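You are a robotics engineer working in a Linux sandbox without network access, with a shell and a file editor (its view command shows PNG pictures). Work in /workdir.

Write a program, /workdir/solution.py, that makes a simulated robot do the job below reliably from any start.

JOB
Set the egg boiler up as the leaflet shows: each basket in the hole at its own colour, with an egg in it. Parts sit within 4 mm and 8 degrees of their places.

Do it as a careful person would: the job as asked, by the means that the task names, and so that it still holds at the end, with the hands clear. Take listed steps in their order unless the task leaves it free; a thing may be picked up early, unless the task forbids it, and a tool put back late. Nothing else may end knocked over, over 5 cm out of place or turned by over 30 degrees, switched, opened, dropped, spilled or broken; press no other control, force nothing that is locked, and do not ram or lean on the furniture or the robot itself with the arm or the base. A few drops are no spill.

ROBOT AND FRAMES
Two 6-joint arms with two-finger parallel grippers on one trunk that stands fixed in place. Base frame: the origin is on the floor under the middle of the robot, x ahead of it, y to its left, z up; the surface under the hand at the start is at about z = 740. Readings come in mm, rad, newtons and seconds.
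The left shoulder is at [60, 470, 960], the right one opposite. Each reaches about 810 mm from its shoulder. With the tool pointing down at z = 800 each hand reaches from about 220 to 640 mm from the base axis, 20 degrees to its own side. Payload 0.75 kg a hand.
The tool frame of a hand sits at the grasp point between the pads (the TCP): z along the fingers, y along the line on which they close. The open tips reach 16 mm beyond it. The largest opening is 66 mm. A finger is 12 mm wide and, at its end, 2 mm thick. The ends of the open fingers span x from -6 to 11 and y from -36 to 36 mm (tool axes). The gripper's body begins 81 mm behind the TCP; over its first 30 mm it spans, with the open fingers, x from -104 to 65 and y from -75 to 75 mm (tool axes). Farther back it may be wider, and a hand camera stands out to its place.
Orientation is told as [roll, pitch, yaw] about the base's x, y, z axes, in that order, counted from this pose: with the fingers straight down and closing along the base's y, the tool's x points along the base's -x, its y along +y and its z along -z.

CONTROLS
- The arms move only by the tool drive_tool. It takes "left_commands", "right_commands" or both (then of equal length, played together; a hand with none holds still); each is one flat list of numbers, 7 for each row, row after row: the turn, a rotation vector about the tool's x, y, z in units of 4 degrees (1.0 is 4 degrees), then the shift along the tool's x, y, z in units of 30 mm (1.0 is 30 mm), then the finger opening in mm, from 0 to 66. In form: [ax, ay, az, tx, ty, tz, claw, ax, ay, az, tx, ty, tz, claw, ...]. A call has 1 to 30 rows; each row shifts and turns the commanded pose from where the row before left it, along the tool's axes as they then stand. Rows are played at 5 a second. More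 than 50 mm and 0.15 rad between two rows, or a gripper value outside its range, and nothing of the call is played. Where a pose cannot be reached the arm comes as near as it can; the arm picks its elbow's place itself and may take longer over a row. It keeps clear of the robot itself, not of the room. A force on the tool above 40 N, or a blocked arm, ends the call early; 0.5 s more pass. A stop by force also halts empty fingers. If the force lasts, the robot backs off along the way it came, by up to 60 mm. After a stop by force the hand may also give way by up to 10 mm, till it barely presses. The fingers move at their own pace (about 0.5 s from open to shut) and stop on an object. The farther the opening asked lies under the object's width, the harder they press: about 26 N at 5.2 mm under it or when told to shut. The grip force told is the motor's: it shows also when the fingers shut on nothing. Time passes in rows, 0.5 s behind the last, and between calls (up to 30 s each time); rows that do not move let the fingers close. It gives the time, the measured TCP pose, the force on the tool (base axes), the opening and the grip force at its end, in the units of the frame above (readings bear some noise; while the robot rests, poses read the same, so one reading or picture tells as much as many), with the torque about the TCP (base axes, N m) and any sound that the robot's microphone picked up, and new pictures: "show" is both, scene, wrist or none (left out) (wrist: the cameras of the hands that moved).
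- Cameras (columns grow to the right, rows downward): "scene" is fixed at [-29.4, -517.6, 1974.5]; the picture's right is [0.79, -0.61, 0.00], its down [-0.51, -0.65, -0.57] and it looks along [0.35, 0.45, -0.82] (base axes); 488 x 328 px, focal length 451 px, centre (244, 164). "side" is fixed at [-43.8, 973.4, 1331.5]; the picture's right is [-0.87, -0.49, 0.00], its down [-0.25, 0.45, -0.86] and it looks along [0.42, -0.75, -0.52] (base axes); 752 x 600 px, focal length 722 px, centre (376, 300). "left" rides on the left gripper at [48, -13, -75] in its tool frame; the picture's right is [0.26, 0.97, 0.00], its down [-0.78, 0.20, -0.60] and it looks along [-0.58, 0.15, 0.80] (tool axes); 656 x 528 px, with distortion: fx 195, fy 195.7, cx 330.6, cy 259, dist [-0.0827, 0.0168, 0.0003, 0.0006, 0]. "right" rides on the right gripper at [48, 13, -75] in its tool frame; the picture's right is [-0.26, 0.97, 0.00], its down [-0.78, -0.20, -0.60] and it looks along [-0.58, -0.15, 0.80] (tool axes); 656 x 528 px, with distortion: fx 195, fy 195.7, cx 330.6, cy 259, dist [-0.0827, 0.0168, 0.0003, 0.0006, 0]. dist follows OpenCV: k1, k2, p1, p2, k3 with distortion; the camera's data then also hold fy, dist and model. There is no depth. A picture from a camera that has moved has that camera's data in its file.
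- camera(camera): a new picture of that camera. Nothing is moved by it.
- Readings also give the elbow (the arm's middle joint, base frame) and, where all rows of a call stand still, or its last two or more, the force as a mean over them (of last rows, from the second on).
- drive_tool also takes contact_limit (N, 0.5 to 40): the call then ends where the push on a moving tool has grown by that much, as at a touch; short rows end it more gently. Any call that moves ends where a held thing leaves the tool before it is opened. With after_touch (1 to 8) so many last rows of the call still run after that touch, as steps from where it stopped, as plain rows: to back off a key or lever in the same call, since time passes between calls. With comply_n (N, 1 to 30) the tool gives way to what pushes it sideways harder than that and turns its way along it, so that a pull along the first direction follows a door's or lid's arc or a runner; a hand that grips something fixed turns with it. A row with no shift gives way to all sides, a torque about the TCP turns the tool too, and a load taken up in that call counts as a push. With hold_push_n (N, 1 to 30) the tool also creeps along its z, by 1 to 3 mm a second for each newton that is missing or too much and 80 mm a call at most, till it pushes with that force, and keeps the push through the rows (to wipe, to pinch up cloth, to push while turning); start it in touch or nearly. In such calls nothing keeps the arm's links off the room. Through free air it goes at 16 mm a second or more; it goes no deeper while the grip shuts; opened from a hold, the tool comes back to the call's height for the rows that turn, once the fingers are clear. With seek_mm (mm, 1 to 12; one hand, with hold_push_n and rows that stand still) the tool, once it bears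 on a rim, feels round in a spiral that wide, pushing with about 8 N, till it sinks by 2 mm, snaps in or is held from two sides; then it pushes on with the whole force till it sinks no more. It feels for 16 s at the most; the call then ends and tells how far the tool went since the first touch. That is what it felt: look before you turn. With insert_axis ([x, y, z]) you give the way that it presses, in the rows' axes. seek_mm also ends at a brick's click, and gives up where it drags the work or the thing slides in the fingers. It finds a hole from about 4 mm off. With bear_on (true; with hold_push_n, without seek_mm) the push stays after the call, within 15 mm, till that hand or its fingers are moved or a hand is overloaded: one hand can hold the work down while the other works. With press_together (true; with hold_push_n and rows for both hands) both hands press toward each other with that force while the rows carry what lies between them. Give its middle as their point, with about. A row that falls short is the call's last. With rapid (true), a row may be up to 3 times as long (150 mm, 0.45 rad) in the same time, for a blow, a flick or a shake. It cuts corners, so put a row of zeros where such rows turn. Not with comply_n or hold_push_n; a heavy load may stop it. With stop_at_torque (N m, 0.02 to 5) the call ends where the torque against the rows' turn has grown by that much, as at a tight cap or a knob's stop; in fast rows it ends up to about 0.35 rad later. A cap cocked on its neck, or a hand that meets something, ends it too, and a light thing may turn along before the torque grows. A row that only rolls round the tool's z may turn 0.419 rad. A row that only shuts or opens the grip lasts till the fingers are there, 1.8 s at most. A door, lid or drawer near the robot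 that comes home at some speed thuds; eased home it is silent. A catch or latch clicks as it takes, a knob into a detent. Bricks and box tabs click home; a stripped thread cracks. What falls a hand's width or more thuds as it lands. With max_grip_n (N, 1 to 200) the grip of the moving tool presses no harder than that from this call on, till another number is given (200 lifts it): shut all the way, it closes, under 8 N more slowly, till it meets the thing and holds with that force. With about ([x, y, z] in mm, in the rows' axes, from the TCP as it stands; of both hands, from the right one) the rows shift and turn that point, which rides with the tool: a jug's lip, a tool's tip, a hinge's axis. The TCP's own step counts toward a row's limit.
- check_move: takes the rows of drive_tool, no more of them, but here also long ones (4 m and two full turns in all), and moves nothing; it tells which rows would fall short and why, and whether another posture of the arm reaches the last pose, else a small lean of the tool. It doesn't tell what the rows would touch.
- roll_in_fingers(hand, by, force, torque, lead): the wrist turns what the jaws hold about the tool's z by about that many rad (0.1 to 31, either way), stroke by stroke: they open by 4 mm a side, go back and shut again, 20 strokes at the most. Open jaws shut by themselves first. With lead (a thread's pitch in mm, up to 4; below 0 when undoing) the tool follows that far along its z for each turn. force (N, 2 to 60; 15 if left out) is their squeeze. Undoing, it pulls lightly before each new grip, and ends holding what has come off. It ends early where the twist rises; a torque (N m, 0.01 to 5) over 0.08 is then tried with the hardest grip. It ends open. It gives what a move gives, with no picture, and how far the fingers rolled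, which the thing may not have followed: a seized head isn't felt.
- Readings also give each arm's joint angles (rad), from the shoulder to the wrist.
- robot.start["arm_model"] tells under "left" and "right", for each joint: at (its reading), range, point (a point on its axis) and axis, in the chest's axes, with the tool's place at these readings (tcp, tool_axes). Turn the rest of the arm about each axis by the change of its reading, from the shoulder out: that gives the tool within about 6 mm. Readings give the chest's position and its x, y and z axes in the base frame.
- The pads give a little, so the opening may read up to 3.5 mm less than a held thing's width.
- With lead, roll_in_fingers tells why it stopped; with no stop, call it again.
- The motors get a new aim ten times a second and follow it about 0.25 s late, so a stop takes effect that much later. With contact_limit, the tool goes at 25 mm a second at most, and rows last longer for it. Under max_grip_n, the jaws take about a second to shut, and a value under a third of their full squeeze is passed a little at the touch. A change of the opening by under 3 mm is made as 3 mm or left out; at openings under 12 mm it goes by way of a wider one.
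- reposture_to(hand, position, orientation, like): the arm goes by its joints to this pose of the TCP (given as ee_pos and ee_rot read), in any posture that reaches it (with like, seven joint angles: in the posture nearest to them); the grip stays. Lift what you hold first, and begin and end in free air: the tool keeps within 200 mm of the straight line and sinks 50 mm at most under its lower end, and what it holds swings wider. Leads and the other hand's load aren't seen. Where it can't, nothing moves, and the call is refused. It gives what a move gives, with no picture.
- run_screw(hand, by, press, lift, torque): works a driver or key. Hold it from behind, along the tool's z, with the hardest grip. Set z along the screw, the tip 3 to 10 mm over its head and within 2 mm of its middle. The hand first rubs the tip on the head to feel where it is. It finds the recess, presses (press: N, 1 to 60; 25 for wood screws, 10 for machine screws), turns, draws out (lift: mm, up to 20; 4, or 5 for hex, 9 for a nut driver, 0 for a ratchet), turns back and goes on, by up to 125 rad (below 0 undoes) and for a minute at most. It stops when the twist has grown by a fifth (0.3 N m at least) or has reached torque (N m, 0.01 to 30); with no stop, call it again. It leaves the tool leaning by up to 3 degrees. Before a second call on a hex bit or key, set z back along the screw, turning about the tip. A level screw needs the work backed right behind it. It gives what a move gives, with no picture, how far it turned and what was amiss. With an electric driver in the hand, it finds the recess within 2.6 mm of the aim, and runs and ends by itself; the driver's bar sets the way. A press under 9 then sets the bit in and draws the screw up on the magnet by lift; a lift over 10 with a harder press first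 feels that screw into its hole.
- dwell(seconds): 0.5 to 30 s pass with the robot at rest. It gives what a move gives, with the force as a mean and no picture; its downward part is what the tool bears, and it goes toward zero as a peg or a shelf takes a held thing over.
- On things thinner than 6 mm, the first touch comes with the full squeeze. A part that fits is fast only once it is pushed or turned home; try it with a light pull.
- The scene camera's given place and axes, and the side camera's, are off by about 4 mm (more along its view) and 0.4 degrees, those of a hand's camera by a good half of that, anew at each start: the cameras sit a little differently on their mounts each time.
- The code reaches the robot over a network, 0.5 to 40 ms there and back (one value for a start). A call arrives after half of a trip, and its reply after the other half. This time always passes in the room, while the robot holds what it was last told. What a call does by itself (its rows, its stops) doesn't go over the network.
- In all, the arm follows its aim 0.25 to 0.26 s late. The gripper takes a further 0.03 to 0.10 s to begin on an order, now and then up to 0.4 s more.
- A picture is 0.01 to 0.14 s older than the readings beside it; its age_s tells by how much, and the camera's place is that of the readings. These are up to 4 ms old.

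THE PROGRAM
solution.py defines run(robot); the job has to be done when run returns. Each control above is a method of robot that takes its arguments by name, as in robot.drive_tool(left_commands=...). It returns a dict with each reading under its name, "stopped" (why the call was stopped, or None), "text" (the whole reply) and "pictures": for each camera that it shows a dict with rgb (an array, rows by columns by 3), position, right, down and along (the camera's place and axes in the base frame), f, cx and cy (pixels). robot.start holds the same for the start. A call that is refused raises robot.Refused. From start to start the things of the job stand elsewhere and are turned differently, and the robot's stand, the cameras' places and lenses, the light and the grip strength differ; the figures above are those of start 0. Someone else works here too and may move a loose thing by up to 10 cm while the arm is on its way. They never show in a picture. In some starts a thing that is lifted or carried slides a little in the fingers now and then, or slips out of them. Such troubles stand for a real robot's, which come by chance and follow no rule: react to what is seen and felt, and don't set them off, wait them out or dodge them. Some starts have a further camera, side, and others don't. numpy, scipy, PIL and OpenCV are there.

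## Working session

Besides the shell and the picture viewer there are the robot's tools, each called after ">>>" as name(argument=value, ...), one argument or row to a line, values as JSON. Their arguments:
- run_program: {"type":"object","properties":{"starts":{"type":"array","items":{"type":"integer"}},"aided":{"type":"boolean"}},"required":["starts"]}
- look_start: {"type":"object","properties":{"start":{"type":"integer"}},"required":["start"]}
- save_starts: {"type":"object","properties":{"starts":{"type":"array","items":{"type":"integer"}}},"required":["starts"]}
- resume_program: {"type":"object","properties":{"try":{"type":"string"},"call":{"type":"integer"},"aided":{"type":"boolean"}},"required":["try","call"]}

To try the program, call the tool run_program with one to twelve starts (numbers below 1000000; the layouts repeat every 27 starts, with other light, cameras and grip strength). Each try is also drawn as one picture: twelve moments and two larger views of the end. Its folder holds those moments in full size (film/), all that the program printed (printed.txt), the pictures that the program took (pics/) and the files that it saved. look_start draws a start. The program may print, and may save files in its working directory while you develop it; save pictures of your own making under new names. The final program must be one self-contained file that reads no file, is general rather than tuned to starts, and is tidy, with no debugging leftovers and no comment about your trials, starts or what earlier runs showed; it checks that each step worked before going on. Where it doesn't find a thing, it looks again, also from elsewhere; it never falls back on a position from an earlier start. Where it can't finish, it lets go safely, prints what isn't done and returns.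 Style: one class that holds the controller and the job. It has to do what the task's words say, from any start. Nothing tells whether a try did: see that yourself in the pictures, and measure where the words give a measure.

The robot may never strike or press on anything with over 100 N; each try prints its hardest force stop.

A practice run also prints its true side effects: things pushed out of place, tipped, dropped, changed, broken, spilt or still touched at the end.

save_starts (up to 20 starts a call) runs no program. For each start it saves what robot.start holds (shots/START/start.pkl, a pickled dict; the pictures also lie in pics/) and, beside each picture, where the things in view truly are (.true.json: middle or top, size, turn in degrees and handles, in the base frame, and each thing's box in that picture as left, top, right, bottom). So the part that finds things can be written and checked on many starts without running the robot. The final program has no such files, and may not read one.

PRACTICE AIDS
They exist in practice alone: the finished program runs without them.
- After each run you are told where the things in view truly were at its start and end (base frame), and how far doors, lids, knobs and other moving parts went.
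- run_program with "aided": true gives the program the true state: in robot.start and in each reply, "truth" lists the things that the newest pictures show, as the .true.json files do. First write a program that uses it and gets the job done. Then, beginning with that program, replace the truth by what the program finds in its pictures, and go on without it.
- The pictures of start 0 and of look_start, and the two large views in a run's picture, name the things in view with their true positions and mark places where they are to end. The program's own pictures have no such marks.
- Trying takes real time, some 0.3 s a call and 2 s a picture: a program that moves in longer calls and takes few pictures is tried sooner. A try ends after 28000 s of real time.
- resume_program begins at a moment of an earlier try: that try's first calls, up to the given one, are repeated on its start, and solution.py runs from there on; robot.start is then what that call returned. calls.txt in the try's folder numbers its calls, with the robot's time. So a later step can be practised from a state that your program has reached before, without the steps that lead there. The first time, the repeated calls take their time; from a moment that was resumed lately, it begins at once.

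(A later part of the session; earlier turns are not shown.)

View /workdir/v/a.png

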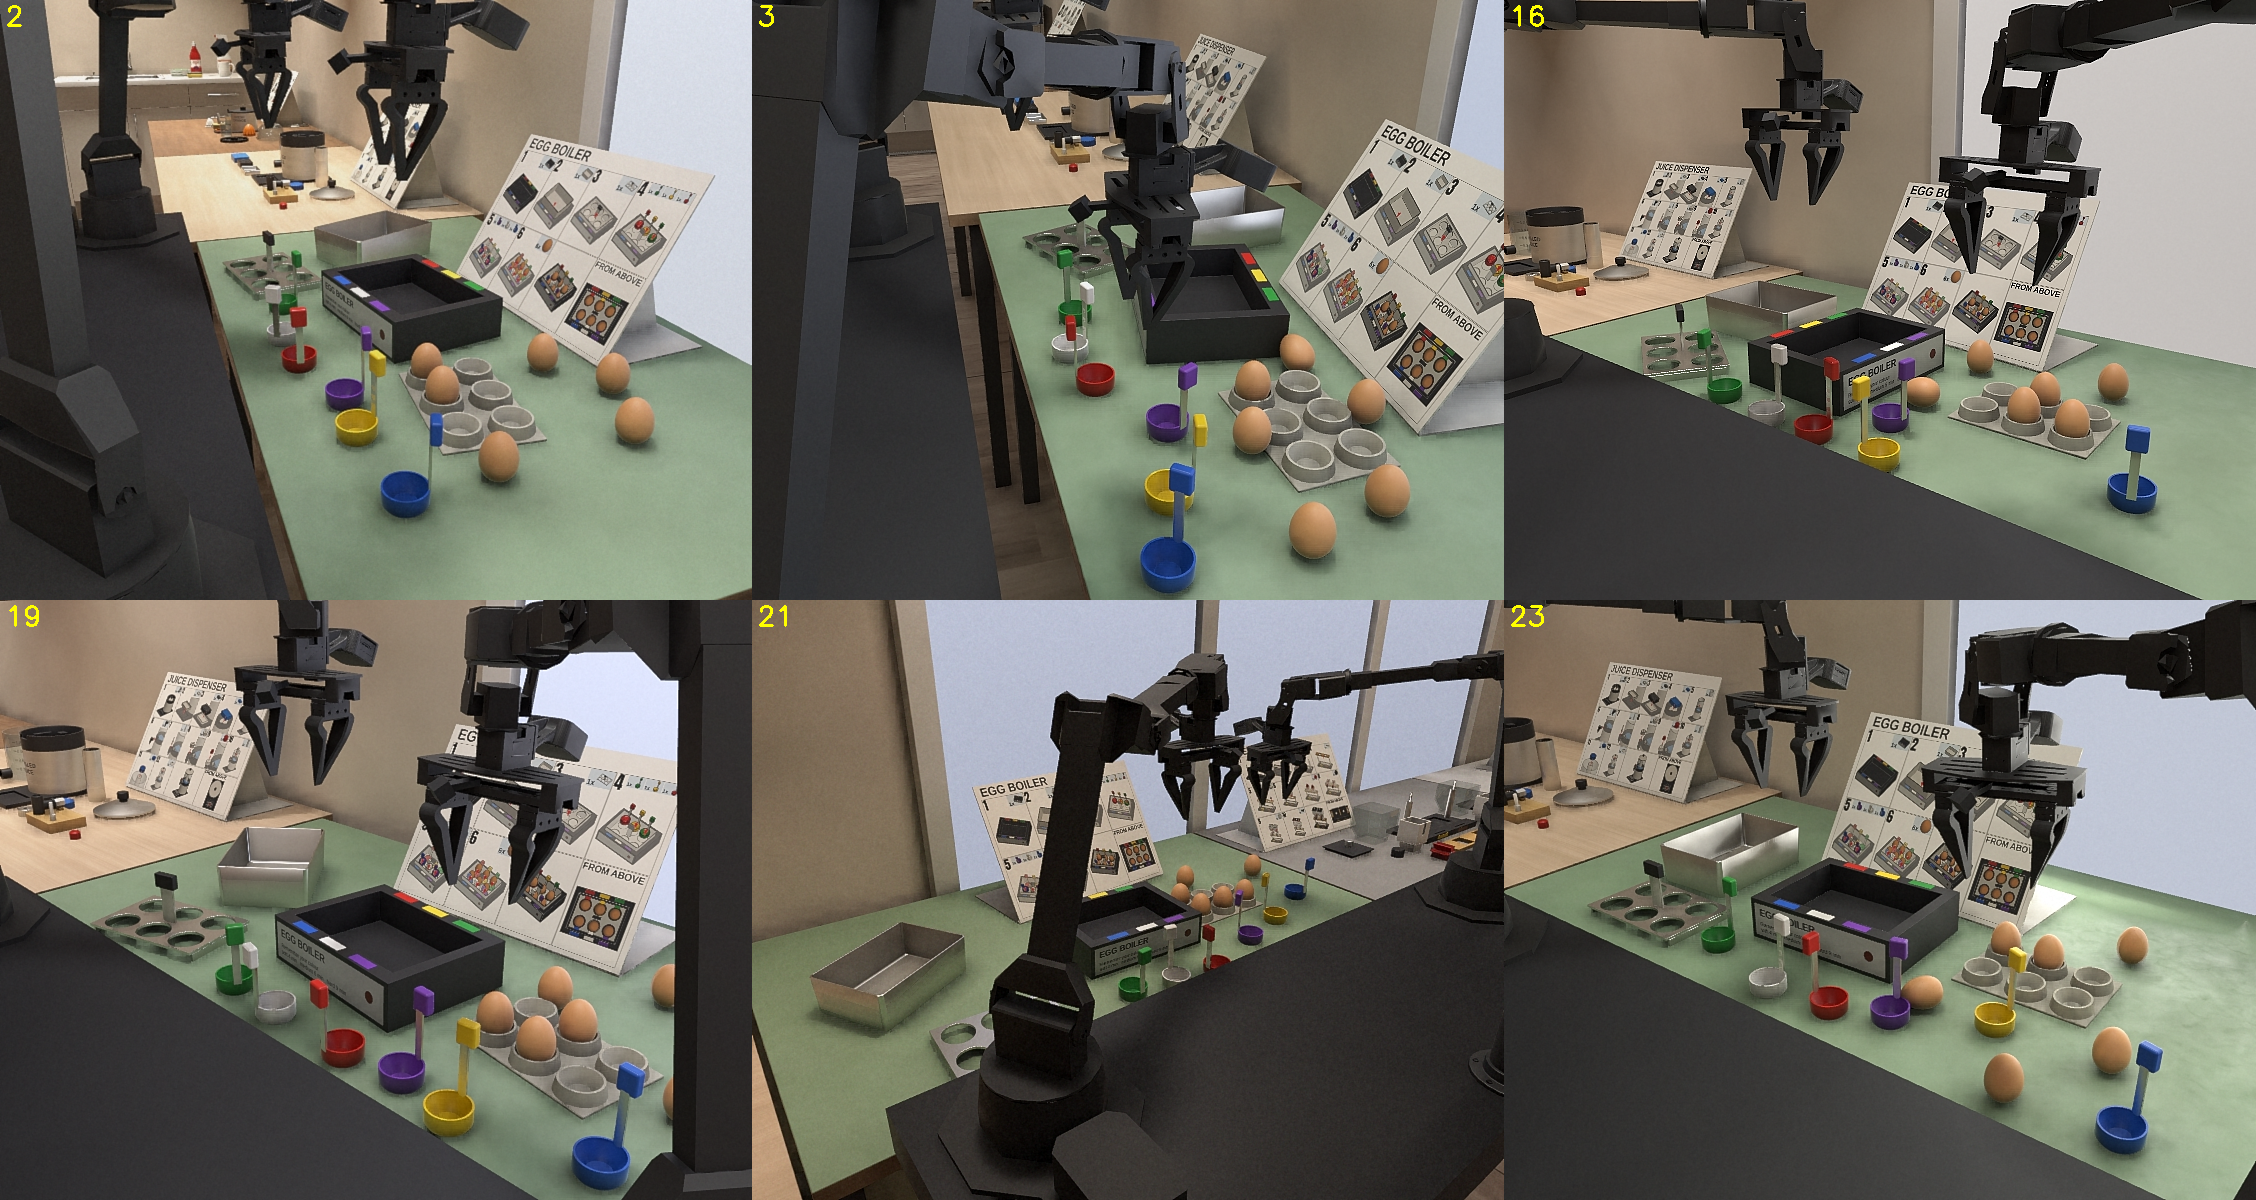

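```bash
cd /workdir; mkdir -p dev; cat > dev/exp0.py <<'E'
import numpy as np, pickle, time
from scipy.spatial.transform import Rotation as Rot
R0=np.diag([-1.,1,-1])
def pose(r,h): return np.array(r[h+'_ee_pos']),Rot.from_euler('xyz',r[h+'_ee_rot']).as_matrix()@R0
def run(robot):
    def show(tag,r,h='left'):
        print(tag,r['clock'],r[h+'_ee_pos'],r[h+'_ee_rot'],r[h+'_joint angles'],r[h+'_ft_force'],r[h+'_gripper_width'],r['stopped'])
    print(robot.start.keys()); print(dir(robot)); print(robot.start.get('truth'))
    show('start',robot.start)
    for i in range(3):
        t=time.time();r=robot.drive_tool(left_commands=[0,0,0,0,0,0,66]*2); show('zero',r);print(time.time()-t)
    print(r['text']); print(r.keys())
    for d in ([1,0,0],[-1,0,0],[0,1,0],[0,-1,0],[0,0,1],[0,0,-1]):
        r=robot.drive_tool(left_commands=[0,0,0,*d,66]); show(str(d),r)
        r=robot.drive_tool(left_commands=[0,0,0,0,0,0,66]*2); show('  zero',r)
    for d in ([1,0,0],[-1,0,0],[0,1,0],[0,-1,0],[0,0,1],[0,0,-1]):
      for k in range(5):
        r=robot.drive_tool(left_commands=[0,0,0,*(np.array(d)/15),66]); show('2mm'+str(d),r)
    r=robot.check_move(left_commands=[0,0,0,-5,0,0,66]*4); print(r)
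    t=time.time();r=robot.camera(camera='left'); print(time.time()-t,r.keys(),r['text'])
    r=robot.reposture_to(hand='left',position=[400,300,1000],orientation=[0,0,0]); show('rep',r); print(r['text'])
    r=robot.drive_tool(left_commands=[0,0,0,0,0,0,66]*2); show('  zero',r)
    r=robot.reposture_to(hand='left',position=[400,300,1000],orientation=[0,0,1.5]); show('rep',r)
    r=robot.reposture_to(hand='left',position=[600,470,950],orientation=[0,0,0]); show('rep',r)
    r=robot.reposture_to(hand='left',position=[300,470,950],orientation=[0,0,0]); show('rep',r)
    r=robot.dwell(seconds=1); show('dwell',r)
    for y in (290,200,110):
      for z in (900,960):
        r=robot.reposture_to(hand='left',position=[590+(z-900)*.5,y,z],orientation=[0,-0.6,0]); show('rep',r)
        r=robot.camera(camera='left')
E
cp dev/exp0.py solution.py
```

```text
(no output)
```

>>> run_program(
  starts=[0],
  aided=true,
)

```text
start 0: the program ran to its end; ended at 50 s after 65 calls; force stops 0; side effects: none; picture: runs/004_start0/film.png
truly, at the start (base frame, mm): egg boiler middle [533.0, 197.0, 774.0], turned -82.0 degrees; water pan middle [528.0, 542.0, 775.0], turned -89.0 degrees; basket rack middle [354.0, 554.0, 786.0], turned -81.0 degrees; egg basket middle [348.0, 70.0, 791.0], turned 107.0 degrees; egg basket middle [319.0, -36.0, 791.0], turned -124.0 degrees; egg basket middle [346.0, 326.0, 791.0], turned 38.0 degrees; egg basket middle [373.0, -157.0, 791.0], turned 94.0 degrees; egg basket middle [344.0, 215.0, 791.0], turned 146.0 degrees; egg basket middle [433.0, -58.0, 791.0], turned -171.0 degrees; brown egg middle [517.0, -24.0, 772.0], turned -90.0 degrees; brown egg middle [517.0, -90.0, 772.0], turned -90.0 degrees; brown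 egg middle [506.0, -235.0, 768.0], turned 33.0 degrees; brown egg middle [583.0, -24.0, 772.0], turned -90.0 degrees; brown egg middle [583.0, -90.0, 772.0], turned -90.0 degrees; brown egg middle [722.0, -169.0, 768.0], turned 48.0 degrees; egg flat middle [550.0, -90.0, 749.0], turned -90.0 degrees
truly, at the end (base frame, mm): egg boiler middle [533.0, 197.0, 774.0], turned -82.0 degrees; water pan middle [528.0, 542.0, 775.0], turned -89.0 degrees; basket rack middle [354.0, 554.0, 786.0], turned -81.0 degrees; egg basket middle [348.0, 70.0, 791.0], turned 107.0 degrees; egg basket middle [319.0, -36.0, 791.0], turned -124.0 degrees; egg basket middle [346.0, 326.0, 791.0], turned 38.0 degrees; egg basket middle [373.0, -157.0, 791.0], turned 94.0 degrees; egg basket middle [344.0, 215.0, 791.0], turned 146.0 degrees; egg basket middle [433.0, -58.0, 791.0], turned -171.0 degrees; brown egg middle [517.0, -24.0, 772.0], turned -90.0 degrees; brown egg middle [517.0, -90.0, 772.0], turned -90.0 degrees; brown egg middle [506.0, -235.0, 768.0], turned 33.0 degrees; brown egg middle [583.0, -24.0, 772.0], turned -90.0 degrees; brown egg middle [583.0, -90.0, 772.0], turned -90.0 degrees; brown egg middle [722.0, -169.0, 768.0], turned 48.0 degrees; leaflet middle [823.0, 124.0, 873.0], turned -93.0 degrees
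0, 796.0]}, {'name': 'egg flat', 'centre': [550.0, -90.0, 749.0], 'size': [196.0, 128.0, 19.0], 'yaw': -90.0, 'tilt': 0, 'foot_top_z': [740.0, 759.0]}], 'pictures': {}}
0.5977334976196289 dict_keys(['stopped', 'text', 'taken', 'truth', 'pictures']) taken
rep 34.9 [400.8, 300.1, 989.9] [0.012, 0.026, 0.002] [0.463, 0.113, 0.0, 1.665, 0.002, 1.393, 0.463] [4.9, -3.1, 1.4] 66.0 None
clock: 34.9
left_ee_pos: [400.8, 300.1, 989.9]
left_ee_rot: [0.012, 0.026, 0.002]
left_ft_force: [4.9, -3.1, 1.4]
left_torque: [0.02, 0.09, 0.0]
left_gripper_width: 66.0
left_grasp_force: 0.0
left_joint angles: [0.463, 0.113, 0.0, 1.665, 0.002, 1.393, 0.463]
left_elbow: [143.0, 429.0, 1250.8]
right_ee_pos: [342.1, -83.5, 969.4]
right_ee_rot: [-0.013, 0.009, 0.004]
right_ft_force: [-0.9, -0.9, -0.4]
right_torque: [0.11, -0.1, 0.0]
right_gripper_width: 66.0
right_grasp_force: 0.1
right_joint angles: [0.941, 0.449, 0.0, 1.243, 0.0, 1.466, 0.935]
right_elbow: [167.8, -322.2, 1205.2]
chest position: [-0.1, -0.1, 960.1]
chest axes: [[1.0, 0.0, 0.0], [0.0, 1.0, 0.0], [0.0, 0.0, 1.0]]
  zero 35.9 [400.5, 300.2, 989.6] [0.012, 0.026, 0.002] [0.463, 0.112, 0.0, 1.667, 0.002, 1.391, 0.463] [5.7, -3.0, 0.2] 66.0 None
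rep 37.6 [400.7, 300.5, 989.6] [0.026, -0.012, 1.497] [0.463, 0.112, 0.0, 1.667, 0.0, 1.391, 1.96] [5.6, -2.2, 0.5] 66.0 None
rep 39.8 [597.2, 469.8, 941.2] [0.002, 0.023, 0.005] [0.0, 0.716, 0.0, 0.876, -0.002, 1.573, 0.005] [-10.4, -0.2, -0.6] 66.0 None
rep 42.1 [299.7, 469.4, 945.9] [0.002, 0.021, 0.002] [0.003, -0.3, 0.0, 2.278, -0.002, 1.185, 0.005] [4.2, 0.3, 1.3] 66.0 None
dwell 43.6 [299.5, 469.4, 945.7] [0.002, 0.021, 0.002] [0.003, -0.3, 0.0, 2.278, -0.002, 1.185, 0.005] [4.3, -0.1, 0.9] 66.0 None
rep 45.2 [583.6, 292.3, 890.7] [0.012, -0.571, -0.004] [0.408, 0.469, 0.0, 1.595, -0.415, 0.588, 0.698] [-5.6, 2.1, 0.9] 66.0 None
rep 46.2 [615.4, 291.1, 949.9] [0.012, -0.577, -0.005] [0.384, 0.485, 0.0, 1.358, -0.307, 0.782, 0.543] [-6.0, 2.2, -0.9] 66.0 None
rep 47.1 [585.3, 197.2, 894.8] [0.007, -0.583, -0.009] [0.581, 0.602, 0.0, 1.351, -0.466, 0.744, 0.85] [-1.3, 0.8, 1.7] 66.0 None
rep 48.2 [616.8, 201.5, 949.0] [0.014, -0.579, -0.005] [0.545, 0.641, 0.0, 1.093, -0.372, 0.937, 0.693] [-7.1, 4.4, -1.0] 66.0 None
rep 49.1 [581.2, 105.7, 888.8] [0.016, -0.576, -0.023] [0.724, 0.81, 0.0, 0.988, -0.463, 0.948, 0.904] [-6.9, 5.8, 0.9] 66.0 None
rep 50.3 [618.1, 110.7, 948.6] [0.016, -0.583, -0.005] [0.679, 0.939, 0.0, 0.546, -0.389, 1.218, 0.731] [-8.4, 7.8, -0.6] 66.0 None
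```

```bash
cd /workdir; ls runs/004_start0 runs/004_start0/*/; cut -c1-330 runs/004_start0/printed.txt | head -75; head -5 runs/004_start0/calls.txt
```

```text
runs/004_start0:
calls.txt
film
film.png
pics
printed.txt
solution.py

runs/004_start0/film/:
00_0s.png
01_5s.png
02_11s.png
03_16s.png
04_22s.png
05_28s.png
06_28s.png
07_33s.png
08_40s.png
09_45s.png
10_50s.png
11_50s.png

runs/004_start0/pics/:
000_left.json
000_left.png
000_right.json
000_right.png
000_scene.json
000_scene.png
000_side.json
000_side.png
053_left.json
053_left.png
063_left.json
063_left.png
065_left.json
065_left.png
067_left.json
067_left.png
069_left.json
069_left.png
071_left.json
071_left.png
074_left.json
074_left.png
dict_keys(['stopped', 'text', 'clock', 'left_ee_pos', 'left_ee_rot', 'left_ft_force', 'left_torque', 'left_gripper_width', 'left_grasp_force', 'left_joint angles', 'left_elbow', 'right_ee_pos', 'right_ee_rot', 'right_ft_force', 'right_torque', 'right_gripper_width', 'right_grasp_force', 'right_joint angles', 'right_elbow', 'ches
['Refused', '__class__', '__copy__', '__deepcopy__', '__delattr__', '__dict__', '__dir__', '__doc__', '__eq__', '__firstlineno__', '__format__', '__ge__', '__getattr__', '__getattribute__', '__getstate__', '__gt__', '__hash__', '__init__', '__init_subclass__', '__le__', '__lt__', '__module__', '__ne__', '__new__', '__reduce__', 
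[{'name': 'egg boiler', 'centre': [533.0, 197.0, 774.0], 'size': [250.0, 192.0, 68.0], 'yaw': -82.0, 'tilt': 0, 'foot_top_z': [740.0, 808.0]}, {'name': 'water pan', 'centre': [528.0, 542.0, 775.0], 'size': [212.0, 147.0, 70.0], 'yaw': -89.0, 'tilt': 0, 'foot_top_z': [740.0, 810.0]}, {'name': 'basket rack', 'centre': [354.0, 554.
start 0.0 [367.9, 196.0, 1030.8] [0.009, 0.014, -0.002] [0.726, 0.194, 0.0, 1.419, 0.002, 1.546, 0.723] [0.1, 0.2, -0.6] 66.0 None
zero 1.0 [367.9, 195.9, 1030.8] [0.009, 0.014, -0.002] [0.726, 0.194, 0.0, 1.419, 0.002, 1.546, 0.723] [-1.1, -0.3, -0.8] 66.0 None
0.6021215915679932
zero 1.9 [367.9, 195.9, 1030.8] [0.009, 0.014, -0.002] [0.726, 0.194, 0.0, 1.419, 0.002, 1.546, 0.723] [-0.8, 0.4, 0.2] 66.0 None
0.5548231601715088
zero 2.8 [367.9, 195.9, 1030.8] [0.009, 0.014, -0.002] [0.726, 0.194, 0.0, 1.419, 0.002, 1.546, 0.723] [-1.3, -0.1, -0.2] 66.0 None
0.5238401889801025
clock: 2.8
left_ee_pos: [367.9, 195.9, 1030.8]
left_ee_rot: [0.009, 0.014, -0.002]
left_ft_force: [-1.3, -0.1, -0.2]
left_mean force: [-0.76, 0.43, -0.51]
left_torque: [-0.07, -0.02, 0.0]
left_gripper_width: 66.0
left_grasp_force: 0.2
left_joint angles: [0.726, 0.194, 0.0, 1.419, 0.002, 1.546, 0.723]
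left_elbow: [146.9, 393.0, 1243.2]
right_ee_pos: [342.2, -83.5, 969.4]
right_ee_rot: [-0.013, 0.009, 0.004]
right_ft_force: [0.1, 0.0, -1.1]
right_mean force: [-0.48, -0.62, -0.33]
right_torque: [0.11, -0.04, -0.01]
right_gripper_width: 66.0
right_grasp_force: 0.1
right_joint angles: [0.941, 0.449, 0.0, 1.243, 0.0, 1.466, 0.935]
right_elbow: [167.8, -322.2, 1205.2]
left joints allow a turn about the tool's z of: [3.665, -2.269]
chest position: [-0.1, -0.1, 960.1]
chest axes: [[1.0, 0.0, 0.0], [0.0, 1.0, 0.0], [0.0, 0.0, 1.0]]
dict_keys(['stopped', 'text', 'clock', 'left_ee_pos', 'left_ee_rot', 'left_ft_force', 'left_mean force', 'left_torque', 'left_gripper_width', 'left_grasp_force', 'left_joint angles', 'left_elbow', 'right_ee_pos', 'right_ee_rot', 'right_ft_force', 'right_mean force', 'right_torque', 'right_gripper_width', 'right_grasp_force', 'ri
[1, 0, 0] 3.5 [340.1, 194.8, 1027.3] [0.018, 0.021, -0.004] [0.777, 0.134, 0.0, 1.511, 0.002, 1.525, 0.771] [5.1, -4.8, 1.6] 66.0 None
  zero 4.4 [339.5, 195.3, 1026.7] [0.019, 0.023, -0.004] [0.777, 0.133, 0.0, 1.515, 0.002, 1.524, 0.771] [4.8, -3.9, 1.1] 66.0 None
[-1, 0, 0] 5.1 [365.0, 197.6, 1030.6] [0.011, 0.014, 0.0] [0.728, 0.182, 0.0, 1.436, 0.002, 1.541, 0.728] [-3.6, 4.0, -2.2] 66.0 None
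  zero 6.0 [365.3, 197.4, 1030.7] [0.011, 0.014, 0.0] [0.728, 0.183, 0.0, 1.435, 0.002, 1.543, 0.728] [-4.4, 3.3, -2.7] 66.0 None
[0, 1, 0] 6.8 [368.6, 224.6, 1026.3] [0.015, 0.023, 0.002] [0.67, 0.14, 0.0, 1.506, 0.002, 1.524, 0.672] [5.2, -4.5, 1.4] 66.0 None
  zero 7.7 [368.3, 224.8, 1025.8] [0.017, 0.025, 0.002] [0.67, 0.14, 0.0, 1.51, 0.002, 1.524, 0.67] [4.9, -4.6, 0.6] 66.0 None
[0, -1, 0] 8.4 [364.4, 199.1, 1029.1] [0.011, 0.014, -0.005] [0.726, 0.176, 0.0, 1.449, 0.002, 1.536, 0.721] [-3.2, 3.1, -1.8] 66.0 None
  zero 9.3 [364.7, 198.9, 1029.3] [0.011, 0.014, -0.004] [0.726, 0.178, 0.0, 1.447, 0.002, 1.536, 0.721] [-4.0, 3.7, -2.5] 66.0 None
[0, 0, 1] 10.0 [368.9, 195.6, 1004.7] [0.003, 0.005, -0.002] [0.726, 0.195, 0.0, 1.503, 0.002, 1.449, 0.723] [0.3, 0.2, 1.6] 66.0 None
  zero 10.9 [369.0, 195.6, 1004.2] [0.001, 0.005, -0.002] [0.726, 0.195, 0.0, 1.504, 0.002, 1.447, 0.723] [0.2, 1.0, 2.2] 66.0 None
[0, 0, -1] 11.6 [368.1, 196.1, 1028.4] [0.012, 0.017, -0.002] [0.726, 0.195, 0.0, 1.424, 0.002, 1.543, 0.723] [-3.5, 2.4, -2.0] 66.0 None
  zero 12.6 [368.1, 196.1, 1028.9] [0.012, 0.016, -0.002] [0.726, 0.195, 0.0, 1.422, 0.002, 1.545, 0.723] [-3.9, 2.7, -2.6] 66.0 None
2mm[1, 0, 0] 13.3 [368.1, 196.3, 1029.0] [0.012, 0.017, -0.002] [0.726, 0.195, 0.0, 1.422, 0.002, 1.546, 0.723] [-1.0, 1.4, -0.9] 66.0 None
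2mm[1, 0, 0] 14.0 [366.9, 195.1, 1029.0] [0.012, 0.017, -0.002] [0.73, 0.195, 0.0, 1.422, 0.002, 1.546, 0.726] [3.8, -2.4, 1.4] 66.0 None
2mm[1, 0, 0] 14.7 [365.6, 194.5, 1028.0] [0.015, 0.019, -0.002] [0.733, 0.195, 0.0, 1.426, 0.002, 1.546, 0.73] [4.7, -3.3, 1.4] 66.0 None
2mm[1, 0, 0] 15.4 [363.0, 195.1, 1025.7] [0.019, 0.024, -0.002] [0.737, 0.194, 0.0, 1.436, 0.002, 1.543, 0.733] [4.4, -4.4, 1.0] 66.0 None
2mm[1, 0, 0] 16.1 [361.7, 194.0, 1026.9] [0.018, 0.021, 0.0] [0.74, 0.19, 0.0, 1.436, 0.002, 1.543, 0.738] [4.9, -5.0, 0.3] 66.0 None
2mm[-1, 0, 0] 16.8 [361.6, 193.8, 1026.9] [0.018, 0.021, -0.002] [0.74, 0.19, 0.0, 1.436, 0.002, 1.543, 0.738] [4.8, -4.4, 0.7] 66.0 None
2mm[-1, 0, 0] 17.5 [361.6, 194.2, 1026.8] [0.018, 0.023, -0.002] [0.74, 0.19, 0.0, 1.436, 0.002, 1.545, 0.737] [-0.6, 0.1, -1.9] 66.0 None
2mm[-1, 0, 0] 18.2 [362.2, 195.0, 1027.0] [0.019, 0.022, -0.002] [0.738, 0.19, 0.0, 1.436, 0.002, 1.545, 0.735] [-1.0, 1.4, -2.2] 66.0 None
2mm[-1, 0, 0] 19.0 [363.9, 195.5, 1028.4] [0.016, 0.019, -0.002] [0.733, 0.19, 0.0, 1.433, 0.002, 1.545, 0.73] [-2.4, 2.9, -3.2] 66.0 None
2mm[-1, 0, 0] 19.7 [365.4, 196.7, 1028.5] [0.016, 0.019, -0.002] [0.73, 0.19, 0.0, 1.431, 0.002, 1.545, 0.726] [-1.3, 1.9, -1.3] 66.0 None
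2mm[0, 1, 0] 20.4 [366.6, 198.4, 1028.7] [0.014, 0.019, -0.002] [0.724, 0.19, 0.0, 1.431, 0.002, 1.545, 0.723] [-3.4, 2.7, -3.1] 66.0 None
2mm[0, 1, 0] 21.1 [367.1, 198.9, 1028.7] [0.014, 0.019, -0.002] [0.723, 0.19, 0.0, 1.431, 0.002, 1.545, 0.721] [0.4, -0.8, 0.7] 66.0 None
2mm[0, 1, 0] 21.8 [368.5, 199.7, 1028.5] [0.014, 0.017, -0.001] [0.719, 0.19, 0.0, 1.433, 0.002, 1.543, 0.716] [3.6, -2.7, 1.6] 66.0 None
2mm[0, 1, 0] 22.5 [369.3, 201.2, 1028.0] [0.014, 0.019, -0.001] [0.714, 0.188, 0.0, 1.435, 0.002, 1.543, 0.712] [3.8, -4.1, 2.3] 66.0 None
2mm[0, 1, 0] 23.2 [368.3, 204.1, 1025.0] [0.02, 0.024, -0.001] [0.71, 0.187, 0.0, 1.449, 0.002, 1.538, 0.709] [5.8, -4.7, 1.3] 66.0 None
2mm[0, -1, 0] 23.9 [368.3, 204.1, 1024.9] [0.02, 0.024, -0.001] [0.71, 0.187, 0.0, 1.449, 0.002, 1.538, 0.709] [3.8, -2.6, 0.6] 66.0 None
2mm[0, -1, 0] 24.6 [368.0, 203.4, 1025.2] [0.02, 0.024, 0.0] [0.712, 0.187, 0.0, 1.447, 0.002, 1.541, 0.71] [-1.2, 0.7, -3.0] 66.0 None
2mm[0, -1, 0] 25.4 [368.1, 201.5, 1027.9] [0.014, 0.019, 0.0] [0.717, 0.187, 0.0, 1.438, 0.002, 1.541, 0.716] [-4.4, 2.7, -2.8] 66.0 None
2mm[0, -1, 0] 26.1 [367.4, 199.9, 1028.3] [0.014, 0.017, 0.0] [0.721, 0.187, 0.0, 1.436, 0.002, 1.541, 0.719] [-3.4, 4.2, -2.5] 66.0 None
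2mm[0, -1, 0] 26.8 [367.2, 197.6, 1030.2] [0.01, 0.014, -0.001] [0.724, 0.187, 0.0, 1.429, 0.002, 1.543, 0.723] [-3.4, 4.2, -2.5] 66.0 None
2mm[0, 0, 1] 27.5 [367.2, 197.6, 1030.1] [0.01, 0.014, -0.001] [0.724, 0.187, 0.0, 1.429, 0.002, 1.543, 0.723] [-3.2, 3.9, -1.7] 66.0 None
2mm[0, 0, 1] 28.2 [367.6, 197.2, 1030.1] [0.009, 0.012, -0.001] [0.724, 0.187, 0.0, 1.429, 0.002, 1.539, 0.723] [-1.6, 1.3, 0.6] 66.0 None
2mm[0, 0, 1] 28.9 [368.6, 196.1, 1029.8] [0.004, 0.007, -0.002] [0.724, 0.187, 0.0, 1.429, 0.002, 1.532, 0.723] [0.5, -1.1, 2.2] 66.0 None
2mm[0, 0, 1] 29.6 [368.5, 196.3, 1027.9] [0.004, 0.007, -0.002] [0.724, 0.187, 0.0, 1.438, 0.002, 1.525, 0.723] [0.3, -1.7, 1.1] 66.0 None
2mm[0, 0, 1] 30.4 [368.1, 195.7, 1026.0] [0.004, 0.007, -0.002] [0.726, 0.188, 0.0, 1.442, 0.002, 1.52, 0.724] [-0.5, 1.0, 0.9] 66.0 None
2mm[0, 0, -1] 31.1 [367.9, 195.5, 1025.9] [0.004, 0.007, -0.002] [0.726, 0.188, 0.0, 1.442, 0.002, 1.52, 0.724] [-1.9, 1.5, -1.5] 66.0 None
2mm[0, 0, -1] 31.8 [367.0, 196.6, 1026.0] [0.009, 0.012, -0.002] [0.726, 0.188, 0.0, 1.442, 0.002, 1.527, 0.724] [-3.5, 2.8, -2.3] 66.0 None
2mm[0, 0, -1] 32.5 [366.5, 196.9, 1026.8] [0.011, 0.016, -0.002] [0.726, 0.188, 0.0, 1.438, 0.002, 1.532, 0.724] [-4.0, 3.2, -2.6] 66.0 None
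2mm[0, 0, -1] 33.2 [366.4, 196.9, 1028.7] [0.011, 0.016, -0.002] [0.726, 0.188, 0.0, 1.433, 0.002, 1.539, 0.724] [-3.9, 4.1, -2.3] 66.0 None
2mm[0, 0, -1] 33.9 [366.6, 196.8, 1030.3] [0.011, 0.016, -0.002] [0.726, 0.188, 0.0, 1.428, 0.002, 1.545, 0.724] [-4.0, 4.0, -2.2] 66.0 None
1 1.0 s drive_tool
2 1.9 s drive_tool
3 2.8 s drive_tool
4 3.5 s drive_tool
5 4.4 s drive_tool
```

```bash
cd /workdir; sed -n 76p runs/004_start0/printed.txt | cut -c1-900; cat > dev/util.py <<'E'
import numpy as np, cv2, json
def load(path):
    c=json.load(open(path.replace('.png','.json'))); c['rgb']=cv2.imread(path)[:,:,::-1].copy(); return c
def camT(c):
    T=np.eye(4); T[:3,:3]=np.array([c['right'],c['down'],c['along']]).T; T[:3,3]=c['position']; return T
def proj(c,P,T=None):
    if T is None: T=camT(c)
    q=(np.asarray(P,float)-T[:3,3])@T[:3,:3]
    x=q[...,0]/q[...,2]; y=q[...,1]/q[...,2]
    if 'dist' in c:
        k1,k2,p1,p2,k3=c['dist']; r2=x*x+y*y; s=1+k1*r2+k2*r2*r2
        x,y=x*s+2*p1*x*y+p2*(r2+2*x*x),y*s+p1*(r2+2*y*y)+2*p2*x*y
    return np.stack([c['f']*x+c['cx'],c.get('fy',c['f'])*y+c['cy']],-1)
E
python3 - <<'E'
import cv2,numpy as np
ims=[cv2.rotate(cv2.imread(f'/workdir/runs/004_start0/pics/{n:03d}_left.png'),cv2.ROTATE_180) for n in (63,65,67,69,71,74)]
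cv2.imwrite('/workdir/v/a.png',np.vstack([np.hstack(ims[0::2]),np.hstack(ims[1::2])]))
E
```

```text
{'stopped': None, 'text': 'left hand would fall short: row 2, 3, 4 (row 2: the arm is stretched; short by 144.0 mm and 0.0 rad; no clear posture reaches the last pose from here)', 'left hand would fall short': 'row 2, 3, 4 (row 2: the arm is stretched; short by 144.0 mm and 0.0 rad; no clear posture reaches the last pose from here)', 'truth': [{'name': 'egg boiler', 'centre': [533.0, 197.0, 774.0], 'size': [250.0, 192.0, 68.0], 'yaw': -82.0, 'tilt': 0, 'foot_top_z': [740.0, 808.0]}, {'name': 'water pan', 'centre': [528.0, 542.0, 775.0], 'size': [212.0, 147.0, 70.0], 'yaw': -89.0, 'tilt': 0, 'foot_top_z': [740.0, 810.0]}, {'name': 'basket rack', 'centre': [354.0, 554.0, 786.0], 'size': [196.0, 131.0, 92.0], 'yaw': -81.0, 'tilt': 0, 'foot_top_z': [740.0, 832.0]}, {'name': 'egg basket', 'centre': [348.0, 70.0, 791.0], 'size': [50.0, 60.0, 102.0], 'yaw': 107.0, 'tilt': 0, 'foot_top_z': [740.
```

View /workdir/v/a.png

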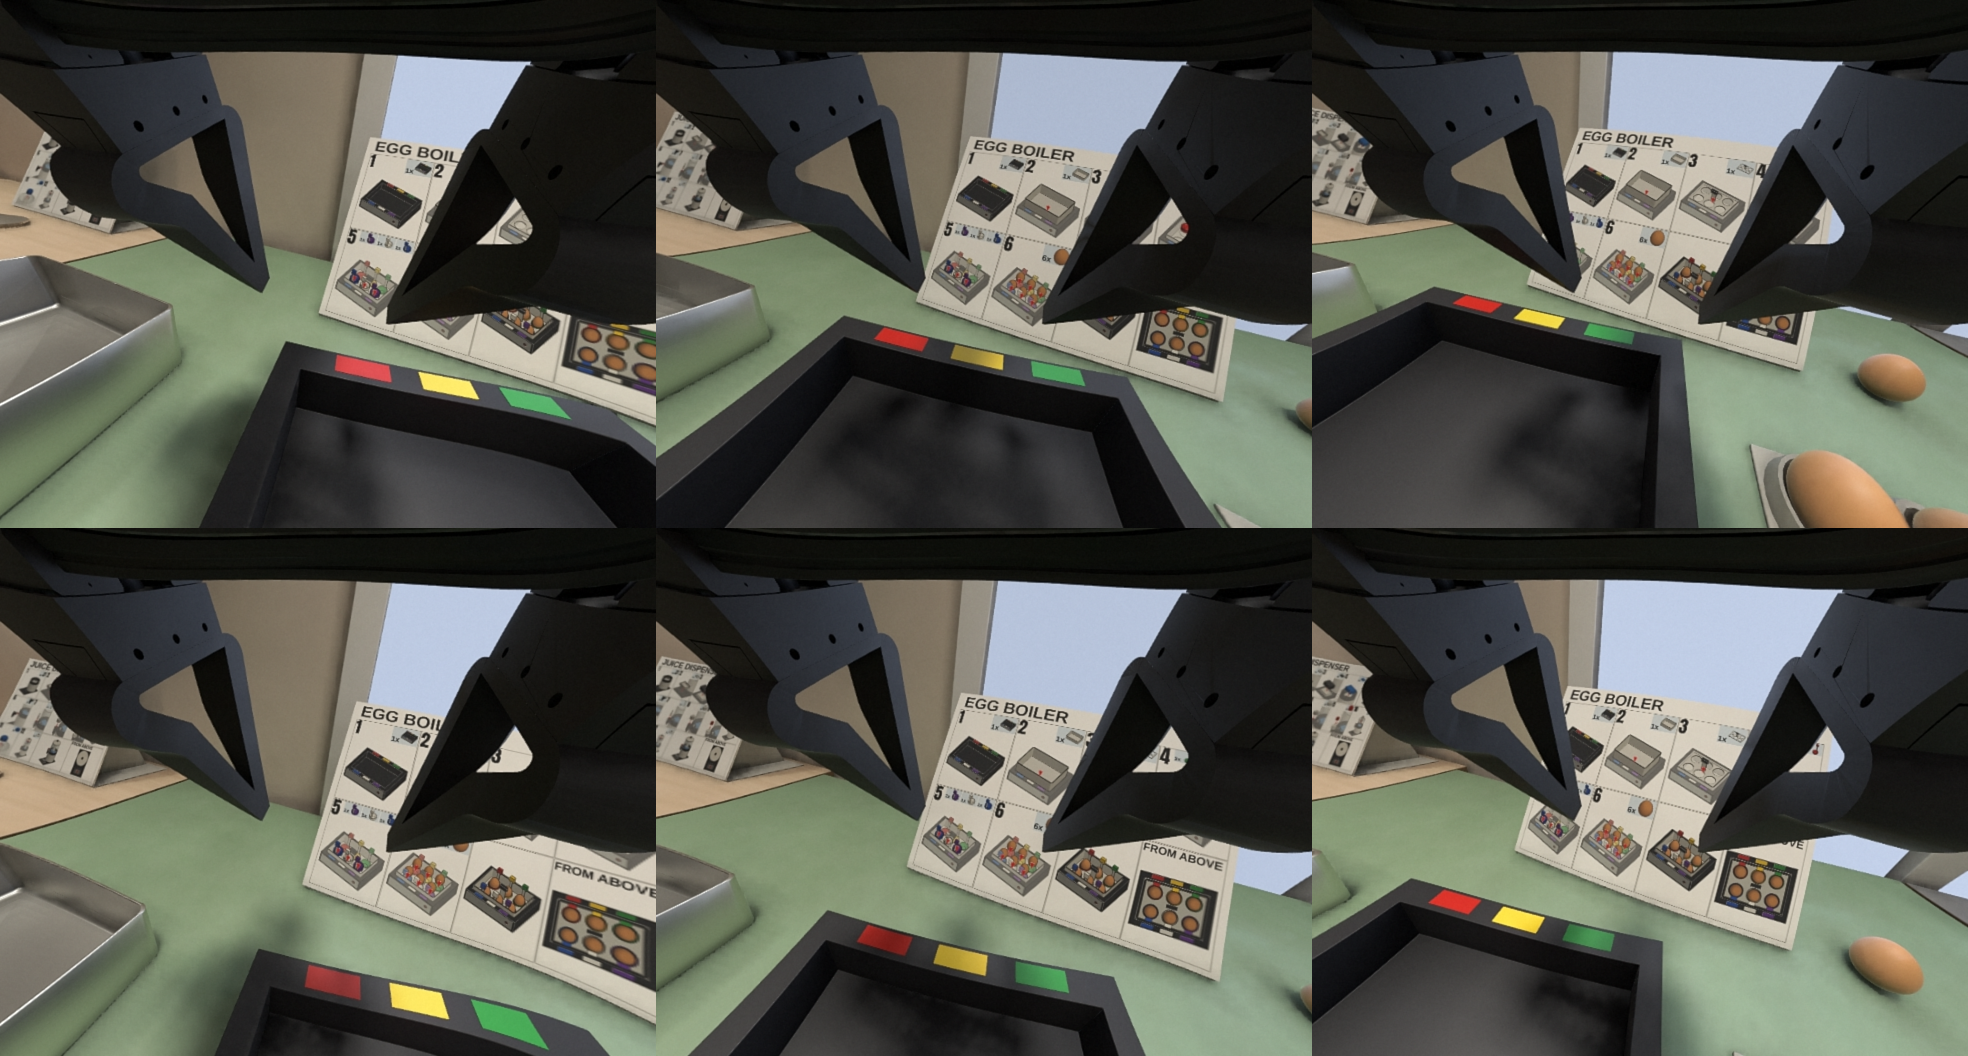

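```bash
cd /workdir; grep -o "{'name': 'leaflet'[^}]*}" runs/004_start0/printed.txt | head -1; python3 - <<'E'
import cv2,numpy as np,glob
im=cv2.imread('shots/0/pics/000_side.png')
src=np.float32([[57/4+20,299/4+60],[850/4+20,58/4+60],[1135/4+20,640/4+60],[468/4+20,1028/4+60]])
W,H=1600,1130
dst=np.float32([[0,0],[W,0],[W,H],[0,H]])
ref=cv2.warpPerspective(im,cv2.getPerspectiveTransform(src,dst),(W,H),flags=cv2.INTER_CUBIC)
sift=cv2.SIFT_create()
small=cv2.resize(ref,None,fx=.4,fy=.4,interpolation=cv2.INTER_AREA)
k0,d0=sift.detectAndCompute(small,None)
acc=[]
for f in sorted(glob.glob('shots/*/pics/000_side.png'))+glob.glob('runs/004*/pics/0[67]*left.png'):
    a=cv2.imread(f); b=cv2.resize(a,None,fx=2,fy=2,interpolation=cv2.INTER_CUBIC)
    k,d=sift.detectAndCompute(b,None)
    m=[x for x,y in cv2.BFMatcher().knnMatch(d,d0,k=2) if x.distance<.75*y.distance]
    if len(m)<25: continue
    Hm,inl=cv2.findHomography(np.float32([k[x.queryIdx].pt for x in m]),np.float32([k0[x.trainIdx].pt for x in m])/.4,cv2.RANSAC,8)
    if inl.sum()<40: continue
    w=cv2.warpPerspective(b,Hm,(W,H),flags=cv2.INTER_CUBIC)
    print(f,inl.sum()); acc.append(w)
med=np.median(np.array(acc),0).astype(np.float32)
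out=np.clip(med+1.5*(med-cv2.GaussianBlur(med,(0,0),6)),0,255)
cv2.imwrite('v/a.png',out)
E
```

```text
shots/0/pics/000_side.png 857
shots/10/pics/000_side.png 115
shots/11/pics/000_side.png 263
shots/12/pics/000_side.png 147
shots/13/pics/000_side.png 270
shots/15/pics/000_side.png 57
shots/16/pics/000_side.png 114
shots/17/pics/000_side.png 84
shots/18/pics/000_side.png 178
shots/19/pics/000_side.png 131
shots/2/pics/000_side.png 133
shots/20/pics/000_side.png 52
shots/21/pics/000_side.png 139
shots/23/pics/000_side.png 143
shots/24/pics/000_side.png 118
shots/25/pics/000_side.png 60
shots/3/pics/000_side.png 59
shots/4/pics/000_side.png 187
shots/6/pics/000_side.png 40
shots/9/pics/000_side.png 71
runs/004_start0/pics/065_left.png 170
runs/004_start0/pics/074_left.png 221
runs/004_start0/pics/069_left.png 183
runs/004_start0/pics/071_left.png 166
runs/004_start0/pics/063_left.png 92
runs/004_start0/pics/067_left.png 169[ WARN:0@21.926] global loadsave.cpp:1063 imwrite_ Unsupported depth image for selected encoder is fallbacked to CV_8U.
```

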